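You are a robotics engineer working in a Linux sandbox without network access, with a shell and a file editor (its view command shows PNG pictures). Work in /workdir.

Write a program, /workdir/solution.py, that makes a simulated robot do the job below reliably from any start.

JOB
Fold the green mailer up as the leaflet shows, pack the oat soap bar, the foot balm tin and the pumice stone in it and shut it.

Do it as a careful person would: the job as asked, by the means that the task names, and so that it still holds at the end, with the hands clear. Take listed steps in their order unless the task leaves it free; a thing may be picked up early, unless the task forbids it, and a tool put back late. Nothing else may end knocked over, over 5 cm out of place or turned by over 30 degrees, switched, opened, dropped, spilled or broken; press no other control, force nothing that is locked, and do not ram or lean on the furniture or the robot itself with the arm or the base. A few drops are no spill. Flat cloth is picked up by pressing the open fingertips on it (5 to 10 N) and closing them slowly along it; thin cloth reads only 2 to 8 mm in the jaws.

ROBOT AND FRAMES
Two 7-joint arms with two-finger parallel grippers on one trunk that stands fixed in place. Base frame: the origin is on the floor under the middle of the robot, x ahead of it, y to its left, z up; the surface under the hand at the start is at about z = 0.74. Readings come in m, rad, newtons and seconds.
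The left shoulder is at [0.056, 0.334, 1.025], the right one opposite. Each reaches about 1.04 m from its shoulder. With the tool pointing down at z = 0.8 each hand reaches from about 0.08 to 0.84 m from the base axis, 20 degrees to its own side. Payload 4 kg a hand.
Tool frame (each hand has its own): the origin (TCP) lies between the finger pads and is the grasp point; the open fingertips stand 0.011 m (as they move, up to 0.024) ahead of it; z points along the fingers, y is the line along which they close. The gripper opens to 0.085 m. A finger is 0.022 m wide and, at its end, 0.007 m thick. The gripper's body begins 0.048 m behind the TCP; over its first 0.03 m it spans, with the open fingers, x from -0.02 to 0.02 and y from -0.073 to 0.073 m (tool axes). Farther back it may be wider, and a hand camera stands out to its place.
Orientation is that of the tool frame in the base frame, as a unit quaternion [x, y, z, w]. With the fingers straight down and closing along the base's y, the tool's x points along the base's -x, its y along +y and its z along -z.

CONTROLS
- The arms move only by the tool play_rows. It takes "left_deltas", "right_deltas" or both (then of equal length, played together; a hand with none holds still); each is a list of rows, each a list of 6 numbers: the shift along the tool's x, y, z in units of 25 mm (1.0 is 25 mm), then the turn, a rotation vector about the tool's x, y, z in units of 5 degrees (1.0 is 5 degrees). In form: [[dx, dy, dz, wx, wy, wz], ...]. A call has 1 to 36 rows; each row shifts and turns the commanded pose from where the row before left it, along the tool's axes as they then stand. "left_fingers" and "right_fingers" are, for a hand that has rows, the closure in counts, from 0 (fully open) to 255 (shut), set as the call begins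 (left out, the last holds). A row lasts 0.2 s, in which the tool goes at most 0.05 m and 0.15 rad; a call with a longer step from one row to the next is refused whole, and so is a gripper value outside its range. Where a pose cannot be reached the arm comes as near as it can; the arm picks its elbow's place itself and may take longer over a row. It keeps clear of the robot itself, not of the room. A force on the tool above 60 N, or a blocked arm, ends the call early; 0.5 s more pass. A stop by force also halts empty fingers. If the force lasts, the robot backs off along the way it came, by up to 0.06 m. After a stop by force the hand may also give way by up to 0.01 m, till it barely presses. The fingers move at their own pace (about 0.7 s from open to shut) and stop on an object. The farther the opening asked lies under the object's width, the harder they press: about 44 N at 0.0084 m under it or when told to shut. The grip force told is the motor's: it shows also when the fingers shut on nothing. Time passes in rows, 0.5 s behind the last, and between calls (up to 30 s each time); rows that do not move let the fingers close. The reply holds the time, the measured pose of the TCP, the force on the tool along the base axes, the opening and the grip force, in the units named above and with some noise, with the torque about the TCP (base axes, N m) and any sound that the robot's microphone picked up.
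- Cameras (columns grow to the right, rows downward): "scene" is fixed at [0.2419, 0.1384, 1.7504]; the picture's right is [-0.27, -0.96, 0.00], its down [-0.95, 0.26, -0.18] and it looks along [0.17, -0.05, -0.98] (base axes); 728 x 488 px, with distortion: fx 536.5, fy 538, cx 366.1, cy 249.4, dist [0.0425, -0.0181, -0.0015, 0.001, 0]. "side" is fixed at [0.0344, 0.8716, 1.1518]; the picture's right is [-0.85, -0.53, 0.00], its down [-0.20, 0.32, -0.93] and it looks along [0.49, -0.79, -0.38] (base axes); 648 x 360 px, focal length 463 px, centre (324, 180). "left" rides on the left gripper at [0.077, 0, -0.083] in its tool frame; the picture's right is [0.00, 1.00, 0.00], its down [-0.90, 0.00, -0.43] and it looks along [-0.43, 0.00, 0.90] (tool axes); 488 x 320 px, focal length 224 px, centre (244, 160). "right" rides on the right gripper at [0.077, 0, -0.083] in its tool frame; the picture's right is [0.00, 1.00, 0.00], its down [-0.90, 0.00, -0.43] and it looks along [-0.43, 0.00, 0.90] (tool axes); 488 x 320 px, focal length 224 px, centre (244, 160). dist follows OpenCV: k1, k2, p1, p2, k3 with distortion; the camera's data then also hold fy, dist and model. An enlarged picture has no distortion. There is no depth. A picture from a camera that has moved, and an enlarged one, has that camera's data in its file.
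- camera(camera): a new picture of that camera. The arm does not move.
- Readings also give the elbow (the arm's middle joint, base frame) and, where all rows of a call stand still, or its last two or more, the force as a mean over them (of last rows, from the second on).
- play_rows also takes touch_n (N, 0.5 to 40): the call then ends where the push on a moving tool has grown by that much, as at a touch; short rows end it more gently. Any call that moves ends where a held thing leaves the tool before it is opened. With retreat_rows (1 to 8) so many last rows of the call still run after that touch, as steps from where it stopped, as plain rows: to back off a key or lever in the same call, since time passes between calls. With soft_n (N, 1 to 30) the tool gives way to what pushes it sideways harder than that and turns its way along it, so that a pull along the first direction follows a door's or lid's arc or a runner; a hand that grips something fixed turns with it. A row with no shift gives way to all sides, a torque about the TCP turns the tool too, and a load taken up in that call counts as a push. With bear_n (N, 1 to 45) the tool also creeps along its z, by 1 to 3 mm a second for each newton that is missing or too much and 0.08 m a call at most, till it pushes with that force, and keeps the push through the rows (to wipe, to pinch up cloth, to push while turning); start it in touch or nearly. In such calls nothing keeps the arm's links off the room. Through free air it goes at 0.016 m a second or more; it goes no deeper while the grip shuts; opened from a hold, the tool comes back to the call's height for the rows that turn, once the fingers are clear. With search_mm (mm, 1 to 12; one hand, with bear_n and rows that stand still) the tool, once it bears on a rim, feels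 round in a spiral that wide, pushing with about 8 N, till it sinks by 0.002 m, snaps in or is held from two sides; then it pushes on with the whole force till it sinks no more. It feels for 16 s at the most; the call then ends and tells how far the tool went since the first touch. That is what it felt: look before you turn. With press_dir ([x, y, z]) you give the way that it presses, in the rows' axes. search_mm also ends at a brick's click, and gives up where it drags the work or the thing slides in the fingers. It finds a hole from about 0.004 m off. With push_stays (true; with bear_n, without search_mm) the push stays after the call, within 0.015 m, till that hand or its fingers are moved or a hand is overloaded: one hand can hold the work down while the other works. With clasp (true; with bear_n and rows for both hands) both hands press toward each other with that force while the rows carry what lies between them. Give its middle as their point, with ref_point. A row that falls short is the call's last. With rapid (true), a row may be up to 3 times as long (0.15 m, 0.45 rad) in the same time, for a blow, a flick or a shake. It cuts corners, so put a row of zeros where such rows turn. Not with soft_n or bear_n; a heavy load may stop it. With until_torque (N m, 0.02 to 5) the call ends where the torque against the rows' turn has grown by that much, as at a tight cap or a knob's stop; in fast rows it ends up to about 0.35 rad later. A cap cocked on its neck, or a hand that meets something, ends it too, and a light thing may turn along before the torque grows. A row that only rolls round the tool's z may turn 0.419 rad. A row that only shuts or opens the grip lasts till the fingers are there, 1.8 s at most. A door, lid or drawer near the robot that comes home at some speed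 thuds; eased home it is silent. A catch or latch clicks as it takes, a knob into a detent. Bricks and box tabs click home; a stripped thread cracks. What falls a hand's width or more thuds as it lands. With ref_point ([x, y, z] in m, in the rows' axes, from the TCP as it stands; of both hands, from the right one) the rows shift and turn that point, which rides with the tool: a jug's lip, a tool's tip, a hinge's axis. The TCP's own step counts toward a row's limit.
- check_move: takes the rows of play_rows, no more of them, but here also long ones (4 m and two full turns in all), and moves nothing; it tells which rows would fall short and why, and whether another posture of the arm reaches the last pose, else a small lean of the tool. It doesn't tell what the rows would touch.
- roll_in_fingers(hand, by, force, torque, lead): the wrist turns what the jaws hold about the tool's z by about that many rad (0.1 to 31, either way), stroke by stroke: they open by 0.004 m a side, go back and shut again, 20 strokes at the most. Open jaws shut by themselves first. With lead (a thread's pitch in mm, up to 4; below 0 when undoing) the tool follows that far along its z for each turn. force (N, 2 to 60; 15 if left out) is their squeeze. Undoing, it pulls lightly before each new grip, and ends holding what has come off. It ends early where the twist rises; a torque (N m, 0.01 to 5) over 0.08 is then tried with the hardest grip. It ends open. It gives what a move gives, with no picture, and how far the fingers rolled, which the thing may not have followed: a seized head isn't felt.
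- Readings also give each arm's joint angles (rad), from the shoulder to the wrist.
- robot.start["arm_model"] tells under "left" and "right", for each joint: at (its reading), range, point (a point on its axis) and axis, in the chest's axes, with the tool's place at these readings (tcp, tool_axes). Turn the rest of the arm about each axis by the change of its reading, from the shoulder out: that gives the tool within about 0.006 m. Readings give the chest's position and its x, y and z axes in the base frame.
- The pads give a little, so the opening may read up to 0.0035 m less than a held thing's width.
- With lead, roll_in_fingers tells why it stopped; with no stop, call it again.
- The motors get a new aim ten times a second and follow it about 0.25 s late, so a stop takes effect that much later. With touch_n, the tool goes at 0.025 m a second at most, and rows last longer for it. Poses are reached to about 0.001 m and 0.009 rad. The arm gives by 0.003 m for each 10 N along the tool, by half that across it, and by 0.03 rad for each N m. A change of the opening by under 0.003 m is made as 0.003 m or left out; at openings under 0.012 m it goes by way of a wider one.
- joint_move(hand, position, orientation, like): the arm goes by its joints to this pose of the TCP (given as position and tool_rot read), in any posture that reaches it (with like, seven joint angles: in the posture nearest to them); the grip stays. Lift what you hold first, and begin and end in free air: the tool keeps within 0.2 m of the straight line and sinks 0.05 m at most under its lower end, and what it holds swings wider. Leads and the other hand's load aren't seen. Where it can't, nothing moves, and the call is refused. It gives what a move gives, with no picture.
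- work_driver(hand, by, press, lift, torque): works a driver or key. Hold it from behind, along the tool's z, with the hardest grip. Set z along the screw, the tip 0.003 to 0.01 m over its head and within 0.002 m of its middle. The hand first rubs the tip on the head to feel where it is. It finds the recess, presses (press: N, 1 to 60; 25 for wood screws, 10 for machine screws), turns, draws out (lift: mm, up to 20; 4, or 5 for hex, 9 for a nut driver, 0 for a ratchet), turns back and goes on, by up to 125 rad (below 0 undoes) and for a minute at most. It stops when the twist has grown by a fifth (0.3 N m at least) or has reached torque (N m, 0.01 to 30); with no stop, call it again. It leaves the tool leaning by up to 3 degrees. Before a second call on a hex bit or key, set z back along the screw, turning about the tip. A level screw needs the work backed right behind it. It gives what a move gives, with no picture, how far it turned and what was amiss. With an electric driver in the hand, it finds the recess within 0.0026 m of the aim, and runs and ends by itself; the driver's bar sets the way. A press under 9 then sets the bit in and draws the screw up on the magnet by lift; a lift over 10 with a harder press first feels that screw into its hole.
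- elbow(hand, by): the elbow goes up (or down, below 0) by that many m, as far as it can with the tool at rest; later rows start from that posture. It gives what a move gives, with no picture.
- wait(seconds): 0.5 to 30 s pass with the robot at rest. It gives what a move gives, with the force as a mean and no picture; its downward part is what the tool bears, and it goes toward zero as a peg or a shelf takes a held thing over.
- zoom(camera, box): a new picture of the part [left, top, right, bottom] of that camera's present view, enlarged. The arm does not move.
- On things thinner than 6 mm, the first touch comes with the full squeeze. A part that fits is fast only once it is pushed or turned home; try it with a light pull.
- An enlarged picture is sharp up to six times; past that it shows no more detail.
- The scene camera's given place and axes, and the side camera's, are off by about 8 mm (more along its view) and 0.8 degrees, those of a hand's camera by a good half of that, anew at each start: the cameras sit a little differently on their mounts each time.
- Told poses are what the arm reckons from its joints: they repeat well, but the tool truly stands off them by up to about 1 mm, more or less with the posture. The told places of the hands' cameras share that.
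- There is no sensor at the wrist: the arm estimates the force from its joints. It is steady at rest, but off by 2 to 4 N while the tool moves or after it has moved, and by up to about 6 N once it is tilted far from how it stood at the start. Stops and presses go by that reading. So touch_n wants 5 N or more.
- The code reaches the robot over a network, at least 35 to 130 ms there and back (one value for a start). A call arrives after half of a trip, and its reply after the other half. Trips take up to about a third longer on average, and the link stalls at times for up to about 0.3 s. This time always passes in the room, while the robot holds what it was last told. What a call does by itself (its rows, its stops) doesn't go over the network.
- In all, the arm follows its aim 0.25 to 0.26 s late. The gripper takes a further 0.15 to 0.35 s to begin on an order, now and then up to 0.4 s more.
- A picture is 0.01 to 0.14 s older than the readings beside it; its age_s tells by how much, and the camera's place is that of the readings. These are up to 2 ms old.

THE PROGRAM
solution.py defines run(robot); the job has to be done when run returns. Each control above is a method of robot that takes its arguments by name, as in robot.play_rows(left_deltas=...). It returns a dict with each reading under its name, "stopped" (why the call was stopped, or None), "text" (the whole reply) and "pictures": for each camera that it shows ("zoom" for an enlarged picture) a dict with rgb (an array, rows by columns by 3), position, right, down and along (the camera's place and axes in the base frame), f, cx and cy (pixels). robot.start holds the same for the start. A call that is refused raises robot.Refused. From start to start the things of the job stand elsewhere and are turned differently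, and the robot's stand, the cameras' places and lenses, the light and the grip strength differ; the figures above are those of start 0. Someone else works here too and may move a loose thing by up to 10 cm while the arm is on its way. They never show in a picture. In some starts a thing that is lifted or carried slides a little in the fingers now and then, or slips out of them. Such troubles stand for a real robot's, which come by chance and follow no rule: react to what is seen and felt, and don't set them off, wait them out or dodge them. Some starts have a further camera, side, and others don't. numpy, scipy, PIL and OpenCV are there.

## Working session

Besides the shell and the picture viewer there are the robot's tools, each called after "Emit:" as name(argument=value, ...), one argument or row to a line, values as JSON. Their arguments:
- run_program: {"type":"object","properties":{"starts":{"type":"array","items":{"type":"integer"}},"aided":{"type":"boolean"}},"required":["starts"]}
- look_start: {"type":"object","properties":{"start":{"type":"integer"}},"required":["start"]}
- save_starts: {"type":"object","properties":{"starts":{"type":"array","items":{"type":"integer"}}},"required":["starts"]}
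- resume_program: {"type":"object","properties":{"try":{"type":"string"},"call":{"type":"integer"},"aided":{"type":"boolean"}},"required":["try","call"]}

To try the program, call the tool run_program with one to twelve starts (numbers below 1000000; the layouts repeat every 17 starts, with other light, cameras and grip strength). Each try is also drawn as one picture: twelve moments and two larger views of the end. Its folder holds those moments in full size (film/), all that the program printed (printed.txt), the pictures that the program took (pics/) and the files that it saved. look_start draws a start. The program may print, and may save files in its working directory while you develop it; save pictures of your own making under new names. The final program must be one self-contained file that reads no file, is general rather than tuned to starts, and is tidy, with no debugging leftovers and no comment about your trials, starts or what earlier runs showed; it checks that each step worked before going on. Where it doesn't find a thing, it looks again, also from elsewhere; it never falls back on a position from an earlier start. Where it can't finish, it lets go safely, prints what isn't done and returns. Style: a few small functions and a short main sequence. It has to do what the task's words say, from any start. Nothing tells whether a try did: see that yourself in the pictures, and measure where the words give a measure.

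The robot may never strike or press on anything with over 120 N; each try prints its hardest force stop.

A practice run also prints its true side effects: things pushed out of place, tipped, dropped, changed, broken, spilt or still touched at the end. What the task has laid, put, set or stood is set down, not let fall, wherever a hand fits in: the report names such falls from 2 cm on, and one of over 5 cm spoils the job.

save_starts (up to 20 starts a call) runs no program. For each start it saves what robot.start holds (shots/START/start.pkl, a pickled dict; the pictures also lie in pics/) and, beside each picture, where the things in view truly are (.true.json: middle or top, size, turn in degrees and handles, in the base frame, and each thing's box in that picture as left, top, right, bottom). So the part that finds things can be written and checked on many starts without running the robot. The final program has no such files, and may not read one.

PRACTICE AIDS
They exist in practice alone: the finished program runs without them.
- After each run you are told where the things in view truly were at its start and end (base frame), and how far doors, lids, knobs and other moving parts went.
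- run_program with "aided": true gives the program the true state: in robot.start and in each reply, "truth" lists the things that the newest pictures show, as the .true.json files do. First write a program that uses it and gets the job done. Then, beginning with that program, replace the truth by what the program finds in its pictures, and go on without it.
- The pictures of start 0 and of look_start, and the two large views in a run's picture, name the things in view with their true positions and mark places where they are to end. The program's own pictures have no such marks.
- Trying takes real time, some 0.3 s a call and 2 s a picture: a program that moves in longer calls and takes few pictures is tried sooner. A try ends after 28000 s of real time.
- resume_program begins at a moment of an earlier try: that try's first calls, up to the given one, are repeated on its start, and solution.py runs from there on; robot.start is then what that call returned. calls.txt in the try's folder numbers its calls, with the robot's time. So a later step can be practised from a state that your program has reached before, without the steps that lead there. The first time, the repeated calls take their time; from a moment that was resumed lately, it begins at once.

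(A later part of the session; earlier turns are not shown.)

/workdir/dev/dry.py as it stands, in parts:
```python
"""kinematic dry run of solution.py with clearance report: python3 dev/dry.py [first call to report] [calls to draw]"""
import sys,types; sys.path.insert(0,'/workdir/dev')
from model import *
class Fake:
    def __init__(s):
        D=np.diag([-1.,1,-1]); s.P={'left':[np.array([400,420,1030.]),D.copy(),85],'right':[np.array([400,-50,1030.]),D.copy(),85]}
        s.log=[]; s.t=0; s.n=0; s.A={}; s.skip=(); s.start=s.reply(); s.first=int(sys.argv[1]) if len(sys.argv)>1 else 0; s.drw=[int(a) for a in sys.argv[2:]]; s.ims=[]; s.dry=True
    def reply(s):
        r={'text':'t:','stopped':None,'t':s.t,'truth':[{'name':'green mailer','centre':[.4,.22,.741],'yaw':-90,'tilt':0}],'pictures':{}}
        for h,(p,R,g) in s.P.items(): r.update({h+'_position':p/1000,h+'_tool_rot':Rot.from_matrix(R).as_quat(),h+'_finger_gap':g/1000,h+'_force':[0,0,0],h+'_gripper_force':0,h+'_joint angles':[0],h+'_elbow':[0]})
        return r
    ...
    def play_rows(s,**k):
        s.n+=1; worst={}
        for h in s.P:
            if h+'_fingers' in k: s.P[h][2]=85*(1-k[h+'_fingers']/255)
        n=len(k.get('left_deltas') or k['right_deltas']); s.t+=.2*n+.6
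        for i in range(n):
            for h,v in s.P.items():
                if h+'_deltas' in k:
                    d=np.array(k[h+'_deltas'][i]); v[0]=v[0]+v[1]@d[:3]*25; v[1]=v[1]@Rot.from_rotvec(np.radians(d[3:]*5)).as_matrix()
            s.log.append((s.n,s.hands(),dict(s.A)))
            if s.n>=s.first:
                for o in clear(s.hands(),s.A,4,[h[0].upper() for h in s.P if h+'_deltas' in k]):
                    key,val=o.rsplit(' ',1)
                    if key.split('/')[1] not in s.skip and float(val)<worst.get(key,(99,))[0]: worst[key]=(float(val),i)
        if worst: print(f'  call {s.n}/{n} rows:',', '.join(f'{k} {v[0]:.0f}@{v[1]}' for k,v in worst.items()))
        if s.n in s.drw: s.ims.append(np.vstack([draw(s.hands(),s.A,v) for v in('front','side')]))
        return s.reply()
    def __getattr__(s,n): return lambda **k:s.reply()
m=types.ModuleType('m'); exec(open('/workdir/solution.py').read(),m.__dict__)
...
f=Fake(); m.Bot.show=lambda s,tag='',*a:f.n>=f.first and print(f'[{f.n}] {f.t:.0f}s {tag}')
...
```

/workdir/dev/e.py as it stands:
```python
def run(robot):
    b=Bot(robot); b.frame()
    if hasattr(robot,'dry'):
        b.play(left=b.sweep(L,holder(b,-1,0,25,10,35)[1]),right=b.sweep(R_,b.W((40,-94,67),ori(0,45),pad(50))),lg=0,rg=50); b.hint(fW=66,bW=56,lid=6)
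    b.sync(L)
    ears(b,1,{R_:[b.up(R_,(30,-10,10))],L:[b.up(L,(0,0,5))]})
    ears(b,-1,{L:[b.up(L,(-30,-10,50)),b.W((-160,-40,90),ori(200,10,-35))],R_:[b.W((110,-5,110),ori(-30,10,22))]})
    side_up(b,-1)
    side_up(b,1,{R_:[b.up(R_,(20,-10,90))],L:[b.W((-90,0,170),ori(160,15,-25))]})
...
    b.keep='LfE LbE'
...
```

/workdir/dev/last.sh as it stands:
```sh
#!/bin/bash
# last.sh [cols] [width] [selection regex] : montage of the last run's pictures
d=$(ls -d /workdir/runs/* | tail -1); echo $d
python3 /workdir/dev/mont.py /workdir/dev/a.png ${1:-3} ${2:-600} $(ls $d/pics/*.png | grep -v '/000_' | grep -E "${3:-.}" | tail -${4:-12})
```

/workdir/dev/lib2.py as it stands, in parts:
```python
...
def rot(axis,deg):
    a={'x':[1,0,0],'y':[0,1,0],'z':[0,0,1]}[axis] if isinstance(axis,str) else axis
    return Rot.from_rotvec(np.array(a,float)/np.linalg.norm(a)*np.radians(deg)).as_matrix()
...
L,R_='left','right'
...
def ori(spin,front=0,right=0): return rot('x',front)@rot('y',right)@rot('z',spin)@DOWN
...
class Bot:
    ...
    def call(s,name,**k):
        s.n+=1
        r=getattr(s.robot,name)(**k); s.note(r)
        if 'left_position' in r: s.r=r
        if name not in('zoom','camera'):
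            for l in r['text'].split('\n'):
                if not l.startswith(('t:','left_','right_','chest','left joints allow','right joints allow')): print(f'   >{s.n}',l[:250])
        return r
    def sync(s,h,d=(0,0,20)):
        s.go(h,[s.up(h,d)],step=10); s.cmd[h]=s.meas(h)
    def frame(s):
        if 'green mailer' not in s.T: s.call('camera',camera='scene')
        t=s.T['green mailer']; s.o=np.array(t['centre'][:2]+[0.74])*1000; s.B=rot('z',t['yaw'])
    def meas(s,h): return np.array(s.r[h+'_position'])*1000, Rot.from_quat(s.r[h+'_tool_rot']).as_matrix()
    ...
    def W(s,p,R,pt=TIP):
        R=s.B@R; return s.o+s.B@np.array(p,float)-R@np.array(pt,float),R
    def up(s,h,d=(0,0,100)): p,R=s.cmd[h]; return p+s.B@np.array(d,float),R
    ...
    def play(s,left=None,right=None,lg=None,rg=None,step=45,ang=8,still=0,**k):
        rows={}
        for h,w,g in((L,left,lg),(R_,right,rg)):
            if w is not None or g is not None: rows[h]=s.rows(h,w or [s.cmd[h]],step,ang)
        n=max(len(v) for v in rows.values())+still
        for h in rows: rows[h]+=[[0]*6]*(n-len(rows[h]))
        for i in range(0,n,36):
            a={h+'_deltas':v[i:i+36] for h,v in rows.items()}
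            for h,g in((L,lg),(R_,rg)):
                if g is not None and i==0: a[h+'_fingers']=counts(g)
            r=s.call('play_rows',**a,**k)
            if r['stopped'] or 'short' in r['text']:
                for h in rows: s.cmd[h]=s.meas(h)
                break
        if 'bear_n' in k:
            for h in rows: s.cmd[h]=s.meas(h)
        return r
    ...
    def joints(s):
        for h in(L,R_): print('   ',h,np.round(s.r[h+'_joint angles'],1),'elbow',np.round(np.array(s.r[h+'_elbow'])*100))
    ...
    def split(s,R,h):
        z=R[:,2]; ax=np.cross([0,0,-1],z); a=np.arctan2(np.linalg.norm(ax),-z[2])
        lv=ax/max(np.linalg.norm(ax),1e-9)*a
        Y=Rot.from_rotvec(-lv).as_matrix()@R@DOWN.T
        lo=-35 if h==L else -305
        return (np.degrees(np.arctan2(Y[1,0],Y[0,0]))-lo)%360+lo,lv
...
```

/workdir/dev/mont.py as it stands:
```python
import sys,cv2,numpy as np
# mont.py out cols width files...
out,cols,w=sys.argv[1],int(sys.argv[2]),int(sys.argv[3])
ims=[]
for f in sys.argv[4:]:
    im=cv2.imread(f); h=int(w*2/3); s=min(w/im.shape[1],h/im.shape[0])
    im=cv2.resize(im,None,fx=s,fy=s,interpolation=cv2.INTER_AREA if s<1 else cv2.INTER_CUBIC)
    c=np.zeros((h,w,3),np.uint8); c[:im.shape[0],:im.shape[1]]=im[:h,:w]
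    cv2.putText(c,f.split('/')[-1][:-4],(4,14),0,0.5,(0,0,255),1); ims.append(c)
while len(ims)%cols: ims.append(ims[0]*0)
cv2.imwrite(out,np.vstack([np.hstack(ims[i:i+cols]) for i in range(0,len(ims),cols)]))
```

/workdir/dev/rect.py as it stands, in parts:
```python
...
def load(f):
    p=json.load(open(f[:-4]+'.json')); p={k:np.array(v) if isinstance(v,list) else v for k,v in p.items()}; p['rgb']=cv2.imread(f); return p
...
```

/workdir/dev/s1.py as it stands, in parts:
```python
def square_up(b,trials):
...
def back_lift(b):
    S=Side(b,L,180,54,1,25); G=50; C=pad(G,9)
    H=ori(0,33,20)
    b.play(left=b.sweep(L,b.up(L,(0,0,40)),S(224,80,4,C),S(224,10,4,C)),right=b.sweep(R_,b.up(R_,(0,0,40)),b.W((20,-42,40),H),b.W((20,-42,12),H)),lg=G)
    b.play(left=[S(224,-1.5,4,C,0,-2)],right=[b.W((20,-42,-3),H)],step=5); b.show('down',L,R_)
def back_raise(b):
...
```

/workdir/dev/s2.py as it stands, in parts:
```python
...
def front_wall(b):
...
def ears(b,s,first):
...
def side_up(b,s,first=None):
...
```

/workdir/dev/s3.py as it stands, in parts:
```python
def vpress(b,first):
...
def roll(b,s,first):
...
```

```bash
cd /workdir; grep -v "stops so far" runs/020_start0/printed.txt | head -48 | cut -c1-220; dev/last.sh 3 600 . 14
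```

```text
   >1 stopped in row 1 (left hand): the force on the tool passed its limit at 73 N (the readings are from after the stop); the commanded pose is now the measured one
[4] 69s behind |r tip[ 115.6 -102.    16. ] F[-0.  1.  2.] g0/34 | ![0. 0. 1.] -90 bW=54 fW=68
[5] 72s ear a |r tip[108.4 -43.8  21.4] F[ 1. -0.  0.] g0/34 | ![0. 0. 1.] -90 RfE=58 bW=54 fW=80
[6] 74s ear b |r tip[ 57.2 -44.4  21.6] F[1. 2. 1.] g0/34 | ![0. 0. 1.] -90 RfE=161 bW=54 fW=60
[7] 78s off |r tip[129.8  -1.   69.8] F[-1.  1.  1.] g0/34 | ![0. 0. 1.] -90 RfE=83 bW=54 fW=60
[8] 80s behind |r tip[115.8  98.7  14.9] F[-1.  1.  3.] g0/34 | ![0. 0. 1.] -90 bW=54 fW=60
[9] 83s ear a |r tip[108.6  41.2  21.6] F[1. 1. 2.] g0/35 | ![0. 0. 1.] -90 RbE=63 RfE=83 bW=72
[10] 86s ear b |r tip[58.  46.1 19.4] F[1. 0. 2.] g0/34 | ![0. 0. 1.] -90 RbE=160 RfE=83 bW=48 fW=60
[11] 89s off |r tip[130.6  -0.4  70.5] F[-0.  1.  1.] g0/34 | ![0. 0. 1.] -90 RbE=82 RfE=83 bW=48 fW=60
[13] 94s behind |l tip[-110.6  -97.4   15.9] F[-1.  2. -2.] g0/26 | ![0. 0. 1.] -90 RbE=82 RfE=83 bW=48 fW=60
[14] 96s ear a |l tip[-108.   -41.4   21.8] F[-1. -1. -4.] g0/26 | ![-1.  2.  1.] -91 LfE=62 RbE=82 RfE=81 bW=48 fW=76
[15] 99s ear b |l tip[-56.  -41.7  22.7] F[-2.  1. -2.] g0/25 | ![-1.  2.  1.] -91 LfE=163 RbE=82 RfE=81 bW=48 fW=59
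[16] 102s off |l tip[-128.3    0.5   70.3] F[-0.  0. -1.] g0/25 | ![-1.  2.  1.] -91 LfE=83 RbE=82 RfE=81 bW=48 fW=59
[17] 105s behind |l tip[-113.5  100.4   16.8] F[-1.  1. -1.] g0/26 | ![-1.  2.  1.] -91 LbE=4 RbE=82 RfE=81 bW=50 fW=59
[18] 108s ear a |l tip[-106.8   42.7   22.6] F[-3.  3. -0.] g0/26 | ![-1.  2.  1.] -91 LbE=70 LfE=83 RbE=82 RfE=81 fW=59
[19] 111s ear b |l tip[-55.9  47.   19.4] F[-1.  2. -0.] g0/26 | ![-1.  2.  1.] -91 LbE=159 LfE=83 RbE=82 RfE=81 bW=50 fW=59 lid=5
[20] 115s off |l tip[-128.9    0.7   70.5] F[ 0.  3. -2.] g0/26 | ![-1.  2.  1.] -91 LbE=84 LfE=83 RbE=82 RfE=81 bW=50 fW=59
[22] 120s down |l tip[-191.3  -14.5    1.7] F[-1.  2.  2.] g50/0 | ![0. 0. 1.] -91 LfE=83 RbE=82 RfE=81 bW=50 fW=59
[23] 126s rolled |l tip[-183.9   -4.    40.4] F[-8.  2. -1.] g50/4 | ![5. 2. 1.] -92 LWt=10 LfE=83 LiW=11 RbE=81 RfE=81 bW=50 fW=59
[24] 128s 68 |l tip[-105.4   -3.4  107.9] F[-1.  1. -4.] g50/0 | ![4. 2. 1.] -92 LWt=12 LbE=84 LfE=83 RbE=81 RfE=81 bW=50 fW=59
[25] 130s 116 |l tip[-42.3  -6.4  60.7] F[-2.  1. -1.] g50/0 | ![4. 2. 1.] -92 LWt=12 LbE=84 LfE=83 RbE=81 RfE=81 bW=50 fW=59
[28] 134s off |l tip[-170.4   -1.1  159.2] F[-2.  1. -2.] g50/0 | ![4. 2. 1.] -92 LbE=84 LfE=83 RbE=81 RfE=81 bW=50 fW=59 lid=5
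   >29 right hand out of reach, approached as far as the arm can: row 15 (row 15: joint 7 at its end (1 is at the shoulder); short by 0.005 m and 0.122 rad)
   >30 right hand out of reach, approached as far as the arm can: row 1 (row 1: joint 7 at its end (1 is at the shoulder); short by 0.005 m and 0.07 rad)
[30] 139s down |r tip[128.1 -12.7  79. ] F[-0.  1.  1.] g50/0 | ![0. 0. 1.] -92 LbE=84 LfE=83 RbE=81 RfE=81 fW=59
   >31 right hand out of reach, approached as far as the arm can: row 1 (row 1: joint 7 at its end (1 is at the shoulder); short by 0.004 m and 0.07 rad)
[31] 140s rolled |r tip[127.9 -12.6  79.1] F[-1.  1.  2.] g50/0 | ![0. 0. 1.] -92 LbE=84 LfE=83 RbE=81 RfE=81 fW=59
   >32 right hand out of reach, approached as far as the arm can: row 1 (row 1: joint 7 at its end (1 is at the shoulder); short by 0.005 m and 0.122 rad)
[32] 141s 68 |r tip[128.  -12.7  78.5] F[-1.  1.  1.] g50/0 | ![0. 0. 1.] -92 LbE=84 LfE=83 RbE=81 RfE=81 fW=59
   >33 right hand out of reach, approached as far as the arm can: row 1 (row 1: joint 7 at its end (1 is at the shoulder); short by 0.004 m and 0.14 rad)
[33] 142s 116 |r tip[128.  -12.8  78.4] F[-1.  1.  1.] g50/0 | ![0. 0. 1.] -92 LbE=84 LfE=83 RbE=81 RfE=81 fW=59
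   >35 right hand out of reach, approached as far as the arm can: row 1 (row 1: joint 7 at its end (1 is at the shoulder); short by 0.007 m and 0.14 rad)
[35] 142s off |r tip[128.  -12.8  78.4] F[-1.  1.  1.] g50/0 | ![0. 0. 1.] -92 LbE=84 LfE=83 RbE=81 RfE=81 fW=59
   >36 right hand out of reach, approached as far as the arm can: row 1 (row 1: joint 7 at its end (1 is at the shoulder); short by 0.009 m and 0.122 rad)
   >37 right hand out of reach, approached as far as the arm can: row 1 (row 1: joint 7 at its end (1 is at the shoulder); short by 0.006 m and 0.052 rad)
[37] 145s hover |l tip[-91.4  -6.8 179.3] F[ 0.  0. -2.] g85/0 |r tip[128.2 -12.1  75.1] F[-1.  1.  2.] g0/35 | ![0. 0. 1.] -92 LbE=84 LfE=83 RbE=81 RfE=81 bW=49 fW=59
[38] 149s back on |l tip[-91.7  12.6  65.1] F[-0.  3.  3.] g86/2 | ![0. 0. 1.] -92 LWt=12 LbE=84 LfE=83 LiW=5 RbE=81 RfE=81
[40] 151s front on |l tip[-91.4  -4.4  59.3] F[-1.  1.  6.] g86/2 | ![0. 0. 1.] -92 LWt=12 LbE=85 LfE=82 LiW=5 RbE=81 RfE=81
[42] 153s 62 |l tip[-90.2  -0.2  56.5] F[0. 2. 6.] g63/1 | ![0. 0. 2.] -92 LWt=12 LbE=85 LfE=84 LiW=5 RbE=81 RfE=81
[43] 154s 44 |l tip[-88.9   6.2  52.1] F[-0.  1.  4.] g45/0 | ![0. 0. 1.] -92 LWt=12 LbE=87 LfE=86 LiW=5 RbE=81 RfE=81
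[44] 156s 26 |l tip[-87.6   6.1  46.7] F[-0.  2.  5.] g26/0 | ![0. 0. 1.] -92 LWt=12 LbE=88 LfE=87 LiW=5 RbE=81 RfE=81
[46] 157s 14 |l tip[-86.7   6.4  43. ] F[-1.  1.  5.] g14/0 |r tip[127.9 -12.4  75.3] F[-1.  1.  1.] g0/35 | ![0. 0. 1.] -92 LWt=12 LbE=89 LfE=87 LiW=5 RbE=81 RfE=81
   >48 right hand out of reach, approached as far as the arm can: row 5 (row 5: joint 6, 7 at its end (1 is at the shoulder); short by 0.003 m and 0.105 rad)
[48] 159s outside |r tip[149.8 -37.  192.7] F[0. 1. 1.] g0/36 | ![0. 0. 1.] -92 LWt=12 LbE=89 LfE=87 LiW=5 bW=87 fW=91 lid=5 tuck=1
   >49 right hand out of reach, approached as far as the arm can: row 1 (row 1: joint 6, 7 at its end (1 is at the shoulder); short by 0.014 m and 0.122 rad)
[49] 160s 71 |r tip[151.  -37.4 191.5] F[1. 1. 1.] g0/35 | ![0. 0. 1.] -92 LWt=12 LbE=89 LfE=87 LiW=5 bW=87 fW=91 lid=5 tuck=1
   >50 right hand out of reach, approached as far as the arm can: row 1 (row 1: joint 6, 7 at its end (1 is at the shoulder); short by 0.012 m and 0.14 rad)
[50] 161s up |r tip[151.9 -37.8 194.3] F[0. 1. 1.] g48/0 | ![0. 0. 1.] -92 LWt=12 LbE=89 LfE=87 LiW=5 bW=87 fW=91 lid=5 tuck=1
/workdir/runs/020_start0
```

View /workdir/dev/a.png

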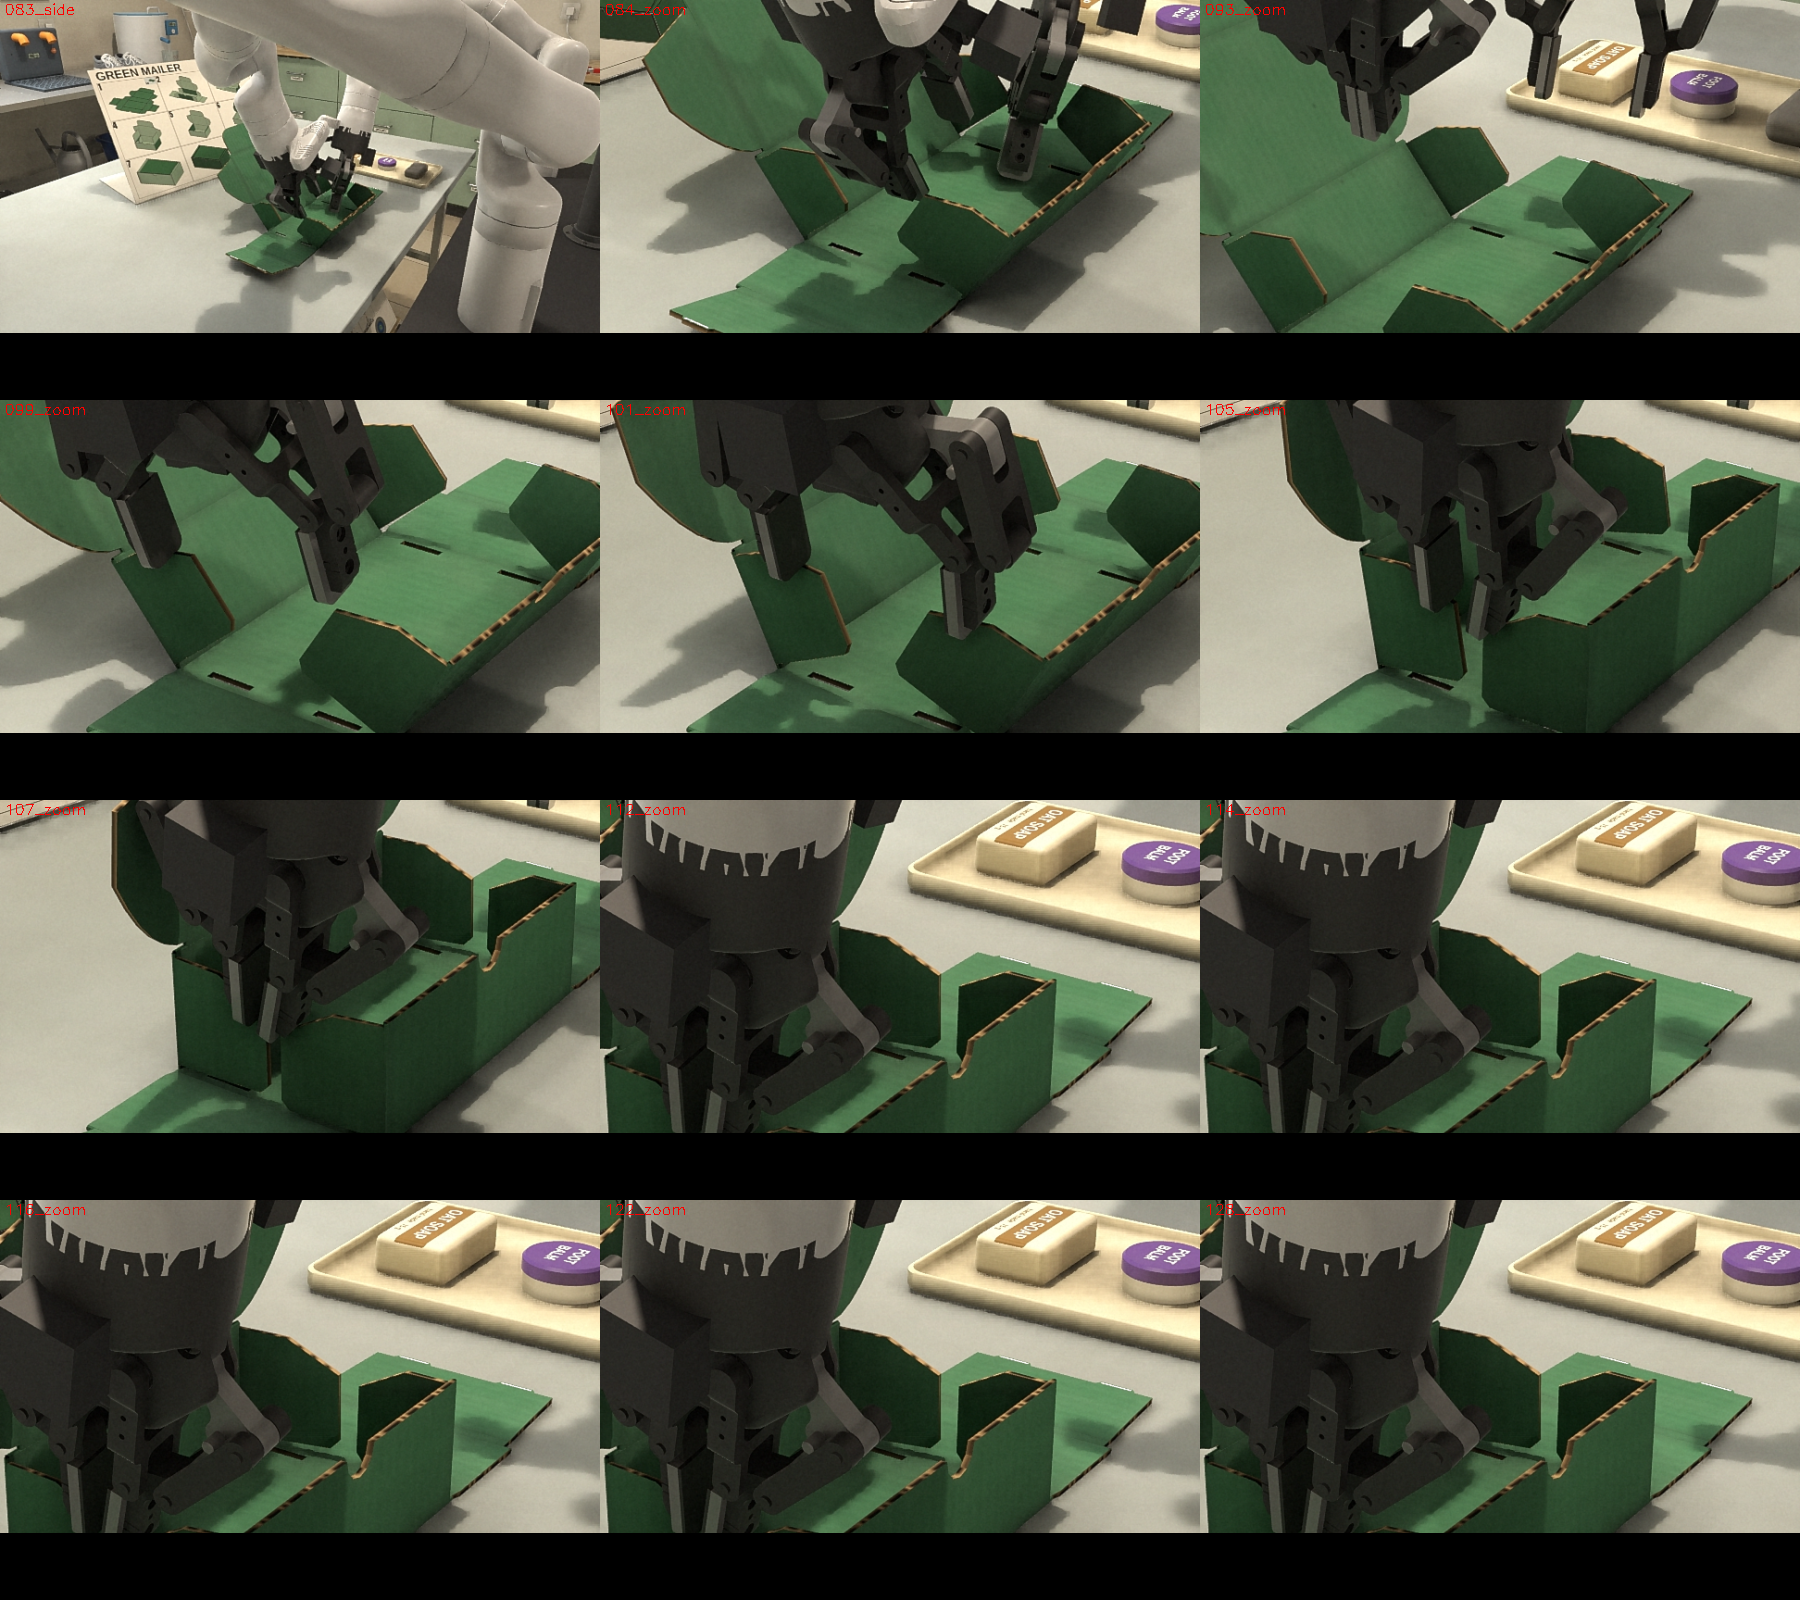

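```bash
cd /workdir; python3 - <<'E'
import pickle,numpy as np
np.set_printoptions(precision=3,suppress=True,linewidth=200)
s=pickle.load(open('shots/0/start.pkl','rb'))
print([k for k in s])
m=s['arm_model']
for h in m:
    print(h)
    v=m[h]
    if isinstance(v,dict):
        for k,x in v.items():
            if k=='joints':
                for j in x: print('  ',j)
            else: print('  ',k,x)
    else: print(v)
for i in range(17):
    s=pickle.load(open(f'shots/{i}/start.pkl','rb')); print(i,np.array(s['left_joint angles']),np.array(s['right_joint angles']),np.array(s['left_position']),np.array(s['right_position']),s['left_tool_rot'])
E
ls runs/020_start0; grep -h -A1 "^    left \[" runs/*/printed.txt | head -40
```

```text
['stopped', 'text', 't', 'left_position', 'left_tool_rot', 'left_force', 'left_wrist_torque', 'left_finger_gap', 'left_gripper_force', 'left_joint angles', 'left_elbow', 'right_position', 'right_tool_rot', 'right_force', 'right_wrist_torque', 'right_finger_gap', 'right_gripper_force', 'right_joint angles', 'right_elbow', 'chest position', 'chest axes', 'pictures', 'arm_model']
left
   at [-0.76341, 0.67841, -1.28962, 1.43361, 0.64926, 1.50482, 2.63946]
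   range [[-3.05433, 3.05433], [-2.19911, 2.19911], [-3.05433, 3.05433], [0.03491, 2.53073], [-3.05433, 3.05433], [-2.04204, 2.04204], [-3.05433, 3.05433]]
   point [[0.06, 0.33, -0.1284], [0.0563, 0.3339, 0.0], [0.1473, 0.4298, 0.1638], [0.2404, 0.5165, 0.3314], [0.4205, 0.4118, 0.3215], [0.5131, 0.3608, 0.3145], [0.513, 0.3607, 0.147]]
   axis [[0.0, 0.0, -1.0], [-0.6914, 0.7225, 0.0], [0.4534, 0.4339, 0.7786], [0.3485, 0.7177, -0.6029], [0.8746, -0.4803, -0.0661], [0.4814, 0.8765, 0.0004], [0.0, 0.0005, -1.0]]
   slides [False, False, False, False, False, False, False]
   tcp [0.513, 0.3608, 0.005]
   tool_axes [[-1.0, 0.0001, 0.0], [0.0001, 1.0, 0.0005], [0.0, 0.0005, -1.0]]
right
   at [0.11973, 0.59097, -0.56566, 1.24093, 0.3077, 1.39399, 2.48011]
   range [[-3.05433, 3.05433], [-2.19911, 2.19911], [-3.05433, 3.05433], [0.03491, 2.53073], [-3.05433, 3.05433], [-2.04204, 2.04204], [-3.05433, 3.05433]]
   point [[0.06, -0.33, -0.1284], [0.0606, -0.3353, 0.0], [0.1778, -0.3277, 0.1747], [0.2907, -0.3086, 0.3513], [0.4492, -0.1777, 0.3165], [0.5314, -0.1136, 0.2979], [0.5312, -0.1134, 0.1304]]
   axis [[0.0, 0.0, 1.0], [-0.1195, 0.9928, 0.0], [-0.5531, -0.0666, -0.8304], [-0.5428, 0.785, 0.2986], [-0.7771, -0.6042, 0.176], [-0.6138, 0.7895, 0.0004], [0.0003, -0.0002, 1.0]]
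   slides [False, False, False, False, False, False, False]
   tcp [0.5312, -0.1133, -0.0116]
   tool_axes [[-1.0, 0.0007, 0.0003], [0.0007, 1.0, 0.0002], [-0.0003, 0.0002, -1.0]]
0 [-0.763  0.679 -1.29   1.433  0.649  1.504  2.639] [ 0.12   0.592 -0.565  1.241  0.307  1.395  2.48 ] [0.513 0.361 1.03 ] [ 0.531 -0.113  1.013] [0.0, 1.0, 0.0, 0.0]
1 [-0.993  0.579 -1.597  1.607  0.579  1.555  2.522] [ 0.723  0.353 -0.073  1.536  0.026  1.257  2.344] [0.425 0.338 1.069] [ 0.375 -0.02   1.012] [0.0, 1.0, 0.0, 0.0]
2 [-0.101  0.255 -0.63   1.548  0.152  1.388  2.599] [-0.204  0.572 -0.841  1.471  0.433  1.29   2.464] [0.423 0.182 1.068] [ 0.51  -0.188  0.988] [-0.001, 1.0, 0.0, 0.001]
3 [-0.091  0.574 -0.726  1.429  0.386  1.281  2.477] [-0.478  0.548 -1.162  1.429  0.501  1.485  2.473] [0.518 0.167 0.984] [ 0.488 -0.238  1.054] [-0.001, 1.0, 0.0, 0.001]
4 [-0.52   0.805 -1.232  1.372  0.752  1.473  2.47 ] [ 0.182  0.627 -0.552  1.185  0.318  1.414  2.447] [0.557 0.288 0.985] [ 0.536 -0.089  1.011] [0.0, 1.0, 0.0, 0.0]
5 [ 0.389  0.412 -0.304  1.306  0.12   1.44   2.459] [-0.7    0.649 -1.445  1.559  0.646  1.508  2.382] [0.454 0.07  1.062] [ 0.466 -0.279  1.037] [0.0, 1.0, 0.0, 0.0]
6 [ 0.026  0.543 -0.559  1.386  0.288  1.295  2.543] [-0.433  0.571 -1.08   1.522  0.51   1.356  2.449] [0.521 0.154 0.994] [ 0.492 -0.23   1.008] [0.0, 1.0, 0.0, 0.0]
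7 [ 0.48   0.461  1.072  1.648 -0.419  1.283 -2.466] [ 0.672  0.302 -0.117  1.44   0.035  1.401  2.353] [0.475 0.431 0.999] [ 0.374 -0.031  1.065] [0.003, 1.0, 0.0, 0.001]
8 [-0.478  0.607 -1.23   1.442  0.569  1.487  2.402] [-0.161  0.52  -0.806  1.323  0.368  1.45   2.52 ] [0.492 0.232 1.042] [ 0.512 -0.183  1.048] [-0.001, 1.0, 0.0, 0.0]
9 [ 0.497  0.459  0.848  1.497 -0.349  1.34  -2.763] [ 0.07   0.595 -0.611  1.3    0.337  1.346  2.47 ] [0.518 0.353 1.017] [ 0.529 -0.123  0.998] [0.0, 1.0, 0.0, 0.001]
10 [-0.707  0.752 -1.248  1.518  0.719  1.391  2.552] [ 0.389  0.408 -0.281  1.358  0.113  1.391  2.473] [0.524 0.345 0.975] [ 0.454 -0.075  1.046] [0.0, 1.0, 0.0, 0.0]
11 [-0.185  0.461 -0.646  1.541  0.288  1.236  2.637] [-0.239  0.501 -0.846  1.377  0.372  1.429  2.543] [0.497 0.221 0.992] [ 0.503 -0.204  1.044] [0.0, 1.0, 0.0, 0.0]
12 [-0.169  0.398 -0.531  1.581  0.209  1.218  2.744] [-0.185  0.531 -0.813  1.393  0.384  1.379  2.51 ] [0.487 0.242 0.998] [ 0.51  -0.188  1.023] [0.001, 1.0, -0.001, 0.001]
13 [ 2.176 -0.864  1.354  1.67   0.841  1.67   2.32 ] [ 0.257  0.394 -0.435  1.386  0.166  1.396  2.45 ] [0.457 0.352 1.029] [ 0.45  -0.093  1.051] [-0.001, 1.0, 0.0, -0.001]
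14 [-0.84   0.461 -1.344  1.539  0.452  1.497  2.627] [ 0.007  0.569 -0.661  1.304  0.344  1.382  2.487] [0.444 0.313 1.075] [ 0.524 -0.141  1.015] [0.0, 1.0, 0.0, 0.001]
15 [ 0.489  0.555  1.223  1.59  -0.531  1.374 -2.347] [ 0.072  0.613 -0.606  1.344  0.347  1.29   2.456] [0.485 0.448 1.005] [ 0.53  -0.123  0.977] [0.0, 1.0, 0.0, 0.001]
16 [ 0.686  0.656  1.286  1.583 -0.641  1.388 -2.477] [ 0.093  0.62  -0.597  1.318  0.346  1.306  2.45 ] [0.516 0.358 0.984] [ 0.531 -0.115  0.98 ] [-0.001, 1.0, 0.0, 0.002]
calls.txt
film
film.png
pics
printed.txt
solution.py
    left [-0.2  1.  -0.5  1.3  0.5  1.   0.9] elbow [ 42.  41. 124.]
    right [ 0.8  0.9 -0.2  1.8  0.5 -0.   2. ] elbow [ 27. -10. 130.]
--
    left [-0.1  1.  -0.5  1.2  0.4  1.   1.1] elbow [ 42.  36. 124.]
    right [ 1.2  0.8  0.2  1.8  0.8 -0.1  1.3] elbow [ 18.  -4. 130.]
--
    left [-0.2  1.3 -0.7  1.1  0.3  1.7  1. ] elbow [ 45.  40. 116.]
    right [ 0.9  0.8 -0.1  1.6 -0.2  0.3  0.9] elbow [ 27.  -9. 130.]
--
    left [-0.5  0.3 -0.9  2.2  0.3  0.9  1. ] elbow [ 16.  39. 143.]
    right [ 1.2  0.9 -0.2  1.9  1.9  0.6 -1.3] elbow [ 19.  -3. 129.]
--
    left [-0.5  0.3 -0.9  2.2  0.3  0.9  1.1] elbow [ 16.  39. 143.]
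    right [ 1.2  0.9 -0.2  1.9  1.9  0.6 -1.4] elbow [ 19.  -3. 129.]
--
    left [-0.8  0.9 -0.7  2.2 -0.3  0.2  1.2] elbow [ 29.  57. 127.]
    right [ 0.8  1.  -0.7  1.4  0.8  1.  -0.2] elbow [ 31.  -7. 125.]
```

```bash
cd /workdir; cat > dev/arm.py <<'E'
import pickle,numpy as np
from scipy.spatial.transform import Rotation as Rot
S0=pickle.load(open('/workdir/shots/0/start.pkl','rb')); CH=np.array(S0['chest position'])
class Arm:
    def __init__(s,h,st=S0):
        m=st['arm_model'][h]; s.h=h; s.at=np.array(m['at']); s.rng=np.array(m['range']); s.pt=np.array(m['point'])+CH; s.ax=np.array(m['axis']); s.ax/=np.linalg.norm(s.ax,axis=1)[:,None]
        s.tcp=np.array(m['tcp'])+CH; s.R=Rot.from_matrix(np.array(m['tool_axes']).T).as_matrix(); s.q=s.at.copy()
    def fk(s,q):
        R=np.eye(3); t=np.zeros(3); P=[];A=[]
        for i in range(7):
            P.append(R@s.pt[i]+t); A.append(R@s.ax[i]); r=Rot.from_rotvec(s.ax[i]*(q[i]-s.at[i])).as_matrix()
            t=t+R@(s.pt[i]-r@s.pt[i]); R=R@r
        p=R@s.tcp+t; P=np.array(P);A=np.array(A)
        return p,R@s.R,np.vstack([np.cross(A,p-P).T,A.T]),P
    def ik(s,p,R,q=None,n=4,lam=1e-4,bias=None):
        q=(s.q if q is None else q).copy()
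        for _ in range(n):
            p0,R0,J,P=s.fk(q); e=np.r_[p-p0,Rot.from_matrix(R@R0.T).as_rotvec()]
            Jp=J.T@np.linalg.inv(J@J.T+lam*np.eye(6)); d=Jp@e
            if bias is not None: d+=(np.eye(7)-Jp@J)@bias(q,P,J)
            q+=d*min(1,.4/max(abs(d).max(),1e-9))
        return q
    def postures(s,p,R,n=200,seed=0):
        g=np.random.default_rng(seed); out=[]
        for _ in range(n):
            q=s.ik(p,R,g.uniform(s.rng[:,0],s.rng[:,1])*[.5,.7,.6,1,.7,.8,1],30); q=(q+np.pi)%(2*np.pi)-np.pi
            p0,R0,J,P=s.fk(q)
            if np.linalg.norm(p0-p)<1e-3 and np.linalg.norm(R0-R)<.01 and (q>s.rng[:,0]).all() and (q<s.rng[:,1]).all(): out.append((q,P[3]))
        return out
E
python3 - <<'E'
import sys; sys.path.insert(0,'dev')
from arm import *; from model import rot
np.set_printoptions(precision=2,suppress=True,linewidth=200)
D=np.diag([-1.,1,-1])
for h,p,yaw in(('left',(.4,.3,.8),90),('right',(.4,.14,.8),-90)):
    a=Arm(h); o=[x for x in a.postures(np.array(p),rot('z',yaw)@D,300) if x[0][1]>0 and x[0][5]>0 and x[0][2]<.3 and x[1][2]>.95]
    o.sort(key=lambda x:x[1][2]); print(h)
    for q,e in o[::max(1,len(o)//9)]: print(q,e)
E
```

```text
left
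[-0.73  1.3  -1.6   2.16  1.33  1.44  0.16] [0.35 0.61 1.14]
[-0.58  0.76 -0.98  2.16  0.98  0.76  0.51] [0.29 0.49 1.33]
[-0.51  0.69 -0.84  2.16  0.86  0.67  0.63] [0.29 0.46 1.35]
[-0.46  0.66 -0.76  2.16  0.8   0.63  0.69] [0.28 0.45 1.36]
[-0.3   0.58 -0.52  2.17  0.56  0.53  0.92] [0.27 0.4  1.38]
[-0.23  0.56 -0.42  2.17  0.47  0.5   1.02] [0.27 0.39 1.38]
[-0.18  0.54 -0.36  2.17  0.4   0.49  1.09] [0.27 0.38 1.39]
[-0.06  0.52 -0.2   2.18  0.22  0.46  1.27] [0.27 0.35 1.39]
[ 0.21  0.51  0.17  2.19 -0.19  0.46  1.68] [0.26 0.29 1.39]
[ 0.13  0.51  0.07  2.19 -0.08  0.45  1.56] [0.26 0.31 1.39]
right
[ 0.49  1.68 -2.01  1.29  1.81  1.96 -0.13] [ 0.44 -0.15  0.99]
[ 0.49  1.14 -1.05  1.29  0.98  1.25  0.01] [ 0.4  -0.16  1.2 ]
[ 0.58  1.03 -0.78  1.29  0.73  1.11  0.14] [ 0.36 -0.14  1.25]
[ 0.63  0.99 -0.65  1.29  0.62  1.06  0.21] [ 0.35 -0.13  1.26]
[ 0.69  0.95 -0.51  1.3   0.49  1.02  0.3 ] [ 0.33 -0.12  1.27]
[ 0.76  0.92 -0.37  1.3   0.35  0.98  0.39] [ 0.31 -0.11  1.28]
[ 0.81  0.9  -0.25  1.3   0.24  0.97  0.46] [ 0.29 -0.09  1.29]
[ 0.89  0.89 -0.1   1.31  0.1   0.95  0.56] [ 0.27 -0.08  1.29]
[ 0.91  0.88 -0.05  1.31  0.05  0.95  0.59] [ 0.26 -0.08  1.29]
[ 0.93  0.88 -0.02  1.31  0.02  0.95  0.62] [ 0.26 -0.07  1.29]
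```

```bash
cd /workdir; python3 - <<'E'
s=open('dev/dry.py').read()
s=s.replace("from model import *","from model import *\nfrom arm import Arm\nnp.set_printoptions(precision=1,suppress=True,linewidth=200)")
s=s.replace("s.log=[];","s.arm={h:Arm(h) for h in s.P}; s.Q={h:[] for h in s.P}; s.log=[];")
s=s.replace("            s.log.append(","""            for h,a in s.arm.items():
                a.q=a.ik(s.P[h][0]/1000,s.P[h][1]); s.Q[h].append(np.r_[a.q,a.fk(a.q)[3][3,2],s.n])
            s.log.append(""")
s=s.replace("    def __getattr__","""    def joint_move(s,hand,position,orientation,like):
        s.n+=1; s.t+=3; s.P[hand][0]=np.array(position)*1000; s.P[hand][1]=Rot.from_quat(orientation).as_matrix(); a=s.arm[hand]; a.q=a.ik(s.P[hand][0]/1000,s.P[hand][1],np.array(like),30); return s.reply()
    def __getattr__""")
s+="""
for h,Q in f.Q.items():
    Q=np.array(Q); Q=Q[Q[:,-1]>=f.first]; print(h,'min',Q.min(0)[:8].round(2).tolist(),'\\n   max',Q.max(0)[:8].round(2).tolist(),'j6 min at',Q[Q[:,5].argmin(),-1],'j6 max at',Q[Q[:,5].argmax(),-1],'j4 max at',Q[Q[:,3].argmax(),-1])
pickle.dump(f.Q,open('/workdir/dev/q.pkl','wb'))
"""
open('dev/dry.py','w').write(s)
s=open('dev/lib2.py').read()
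s=s.replace("        if 'left_position' in r: s.r=r\n","""        if 'left_position' in r:
            s.r=r
            if not hasattr(s.robot,'dry'): open('calls.json','a').write(json.dumps([s.n,name,k,{q:r[q] for q in r if q.startswith(('left_','right_'))},r.get('truth')],default=lambda a:a.tolist())+'\\n')
""")
s=s.replace("'left joints allow','right joints allow')","'left joints allow','right joints allow','stops so far')")
s=s.replace("    def frame(s):","""    def posture(s,h,pose):
        p,R=pose; y=s.split(R,h)[0]
        like=[-.7,1.2,-1.5,2.1,1.25,1.35,.2-np.radians(y-90)] if h==L else [.5,1.2,-1.2,1.3,1.1,1.35,np.radians(y+90)]
        s.call('joint_move',hand=h,position=list(p/1000),orientation=list(Rot.from_matrix(R).as_quat()),like=[float(v) for v in like]); s.cmd[h]=pose
    def frame(s):""")
s=s.replace("""                for h in rows: s.cmd[h]=s.meas(h)
                break""","""                for h in rows: s.cmd[h]=s.meas(h)
                if 'touch_n' not in k: s.joints(); raise SystemExit('stopped')
                break""")
open('dev/lib2.py','w').write(s)
open('dev/e.py','w').write('''def run(robot):
    b=Bot(robot); b.frame()
    b.posture(L,b.W((-150,0,200),ori(180))); b.posture(R_,b.W((150,0,200),ori(0)))
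    square_up(b,[(-90,-5,4)]); back_lift(b); back_raise(b); front_wall(b)
    ears(b,1,{R_:[b.up(R_,(30,-10,10))],L:[b.up(L,(0,0,5))]})
    ears(b,-1,{L:[b.up(L,(-30,-10,50)),b.W((-160,-40,90),ori(200,10,-35))],R_:[b.W((110,-5,110),ori(-30,10,22))]})
    side_up(b,-1)
    side_up(b,1,{R_:[b.up(R_,(20,-10,90))],L:[b.W((-90,0,170),ori(160,15,-25))]})
    vpress(b,{L:[b.up(L,(-25,-15,110))],R_:[b.W((90,-20,170),ori(85,15,15))]})
    b.keep='LfE LbE'
    roll(b,1,[b.up(R_,(20,-25,120)),b.W((170,-30,160),ori(90,15,30))])
''')
E
cat dev/lib2.py dev/s1.py dev/s2.py dev/s3.py dev/e.py > solution.py; python3 dev/dry.py 3 | tail -4
```

```text
left min [-1.65, 0.75, -2.02, 0.48, 0.85, -0.1, -0.56, 0.88] 
   max [-0.24, 1.95, -0.47, 2.58, 1.89, 2.17, 2.51, 1.34] j6 min at 48.0 j6 max at 14.0 j4 max at 41.0
right min [-0.4, 0.94, -1.67, 1.27, 0.94, 0.71, -1.36, 1.07] 
   max [1.0, 1.48, -1.0, 2.42, 2.41, 1.71, 1.42, 1.28] j6 min at 27.0 j6 max at 21.0 j4 max at 48.0
```

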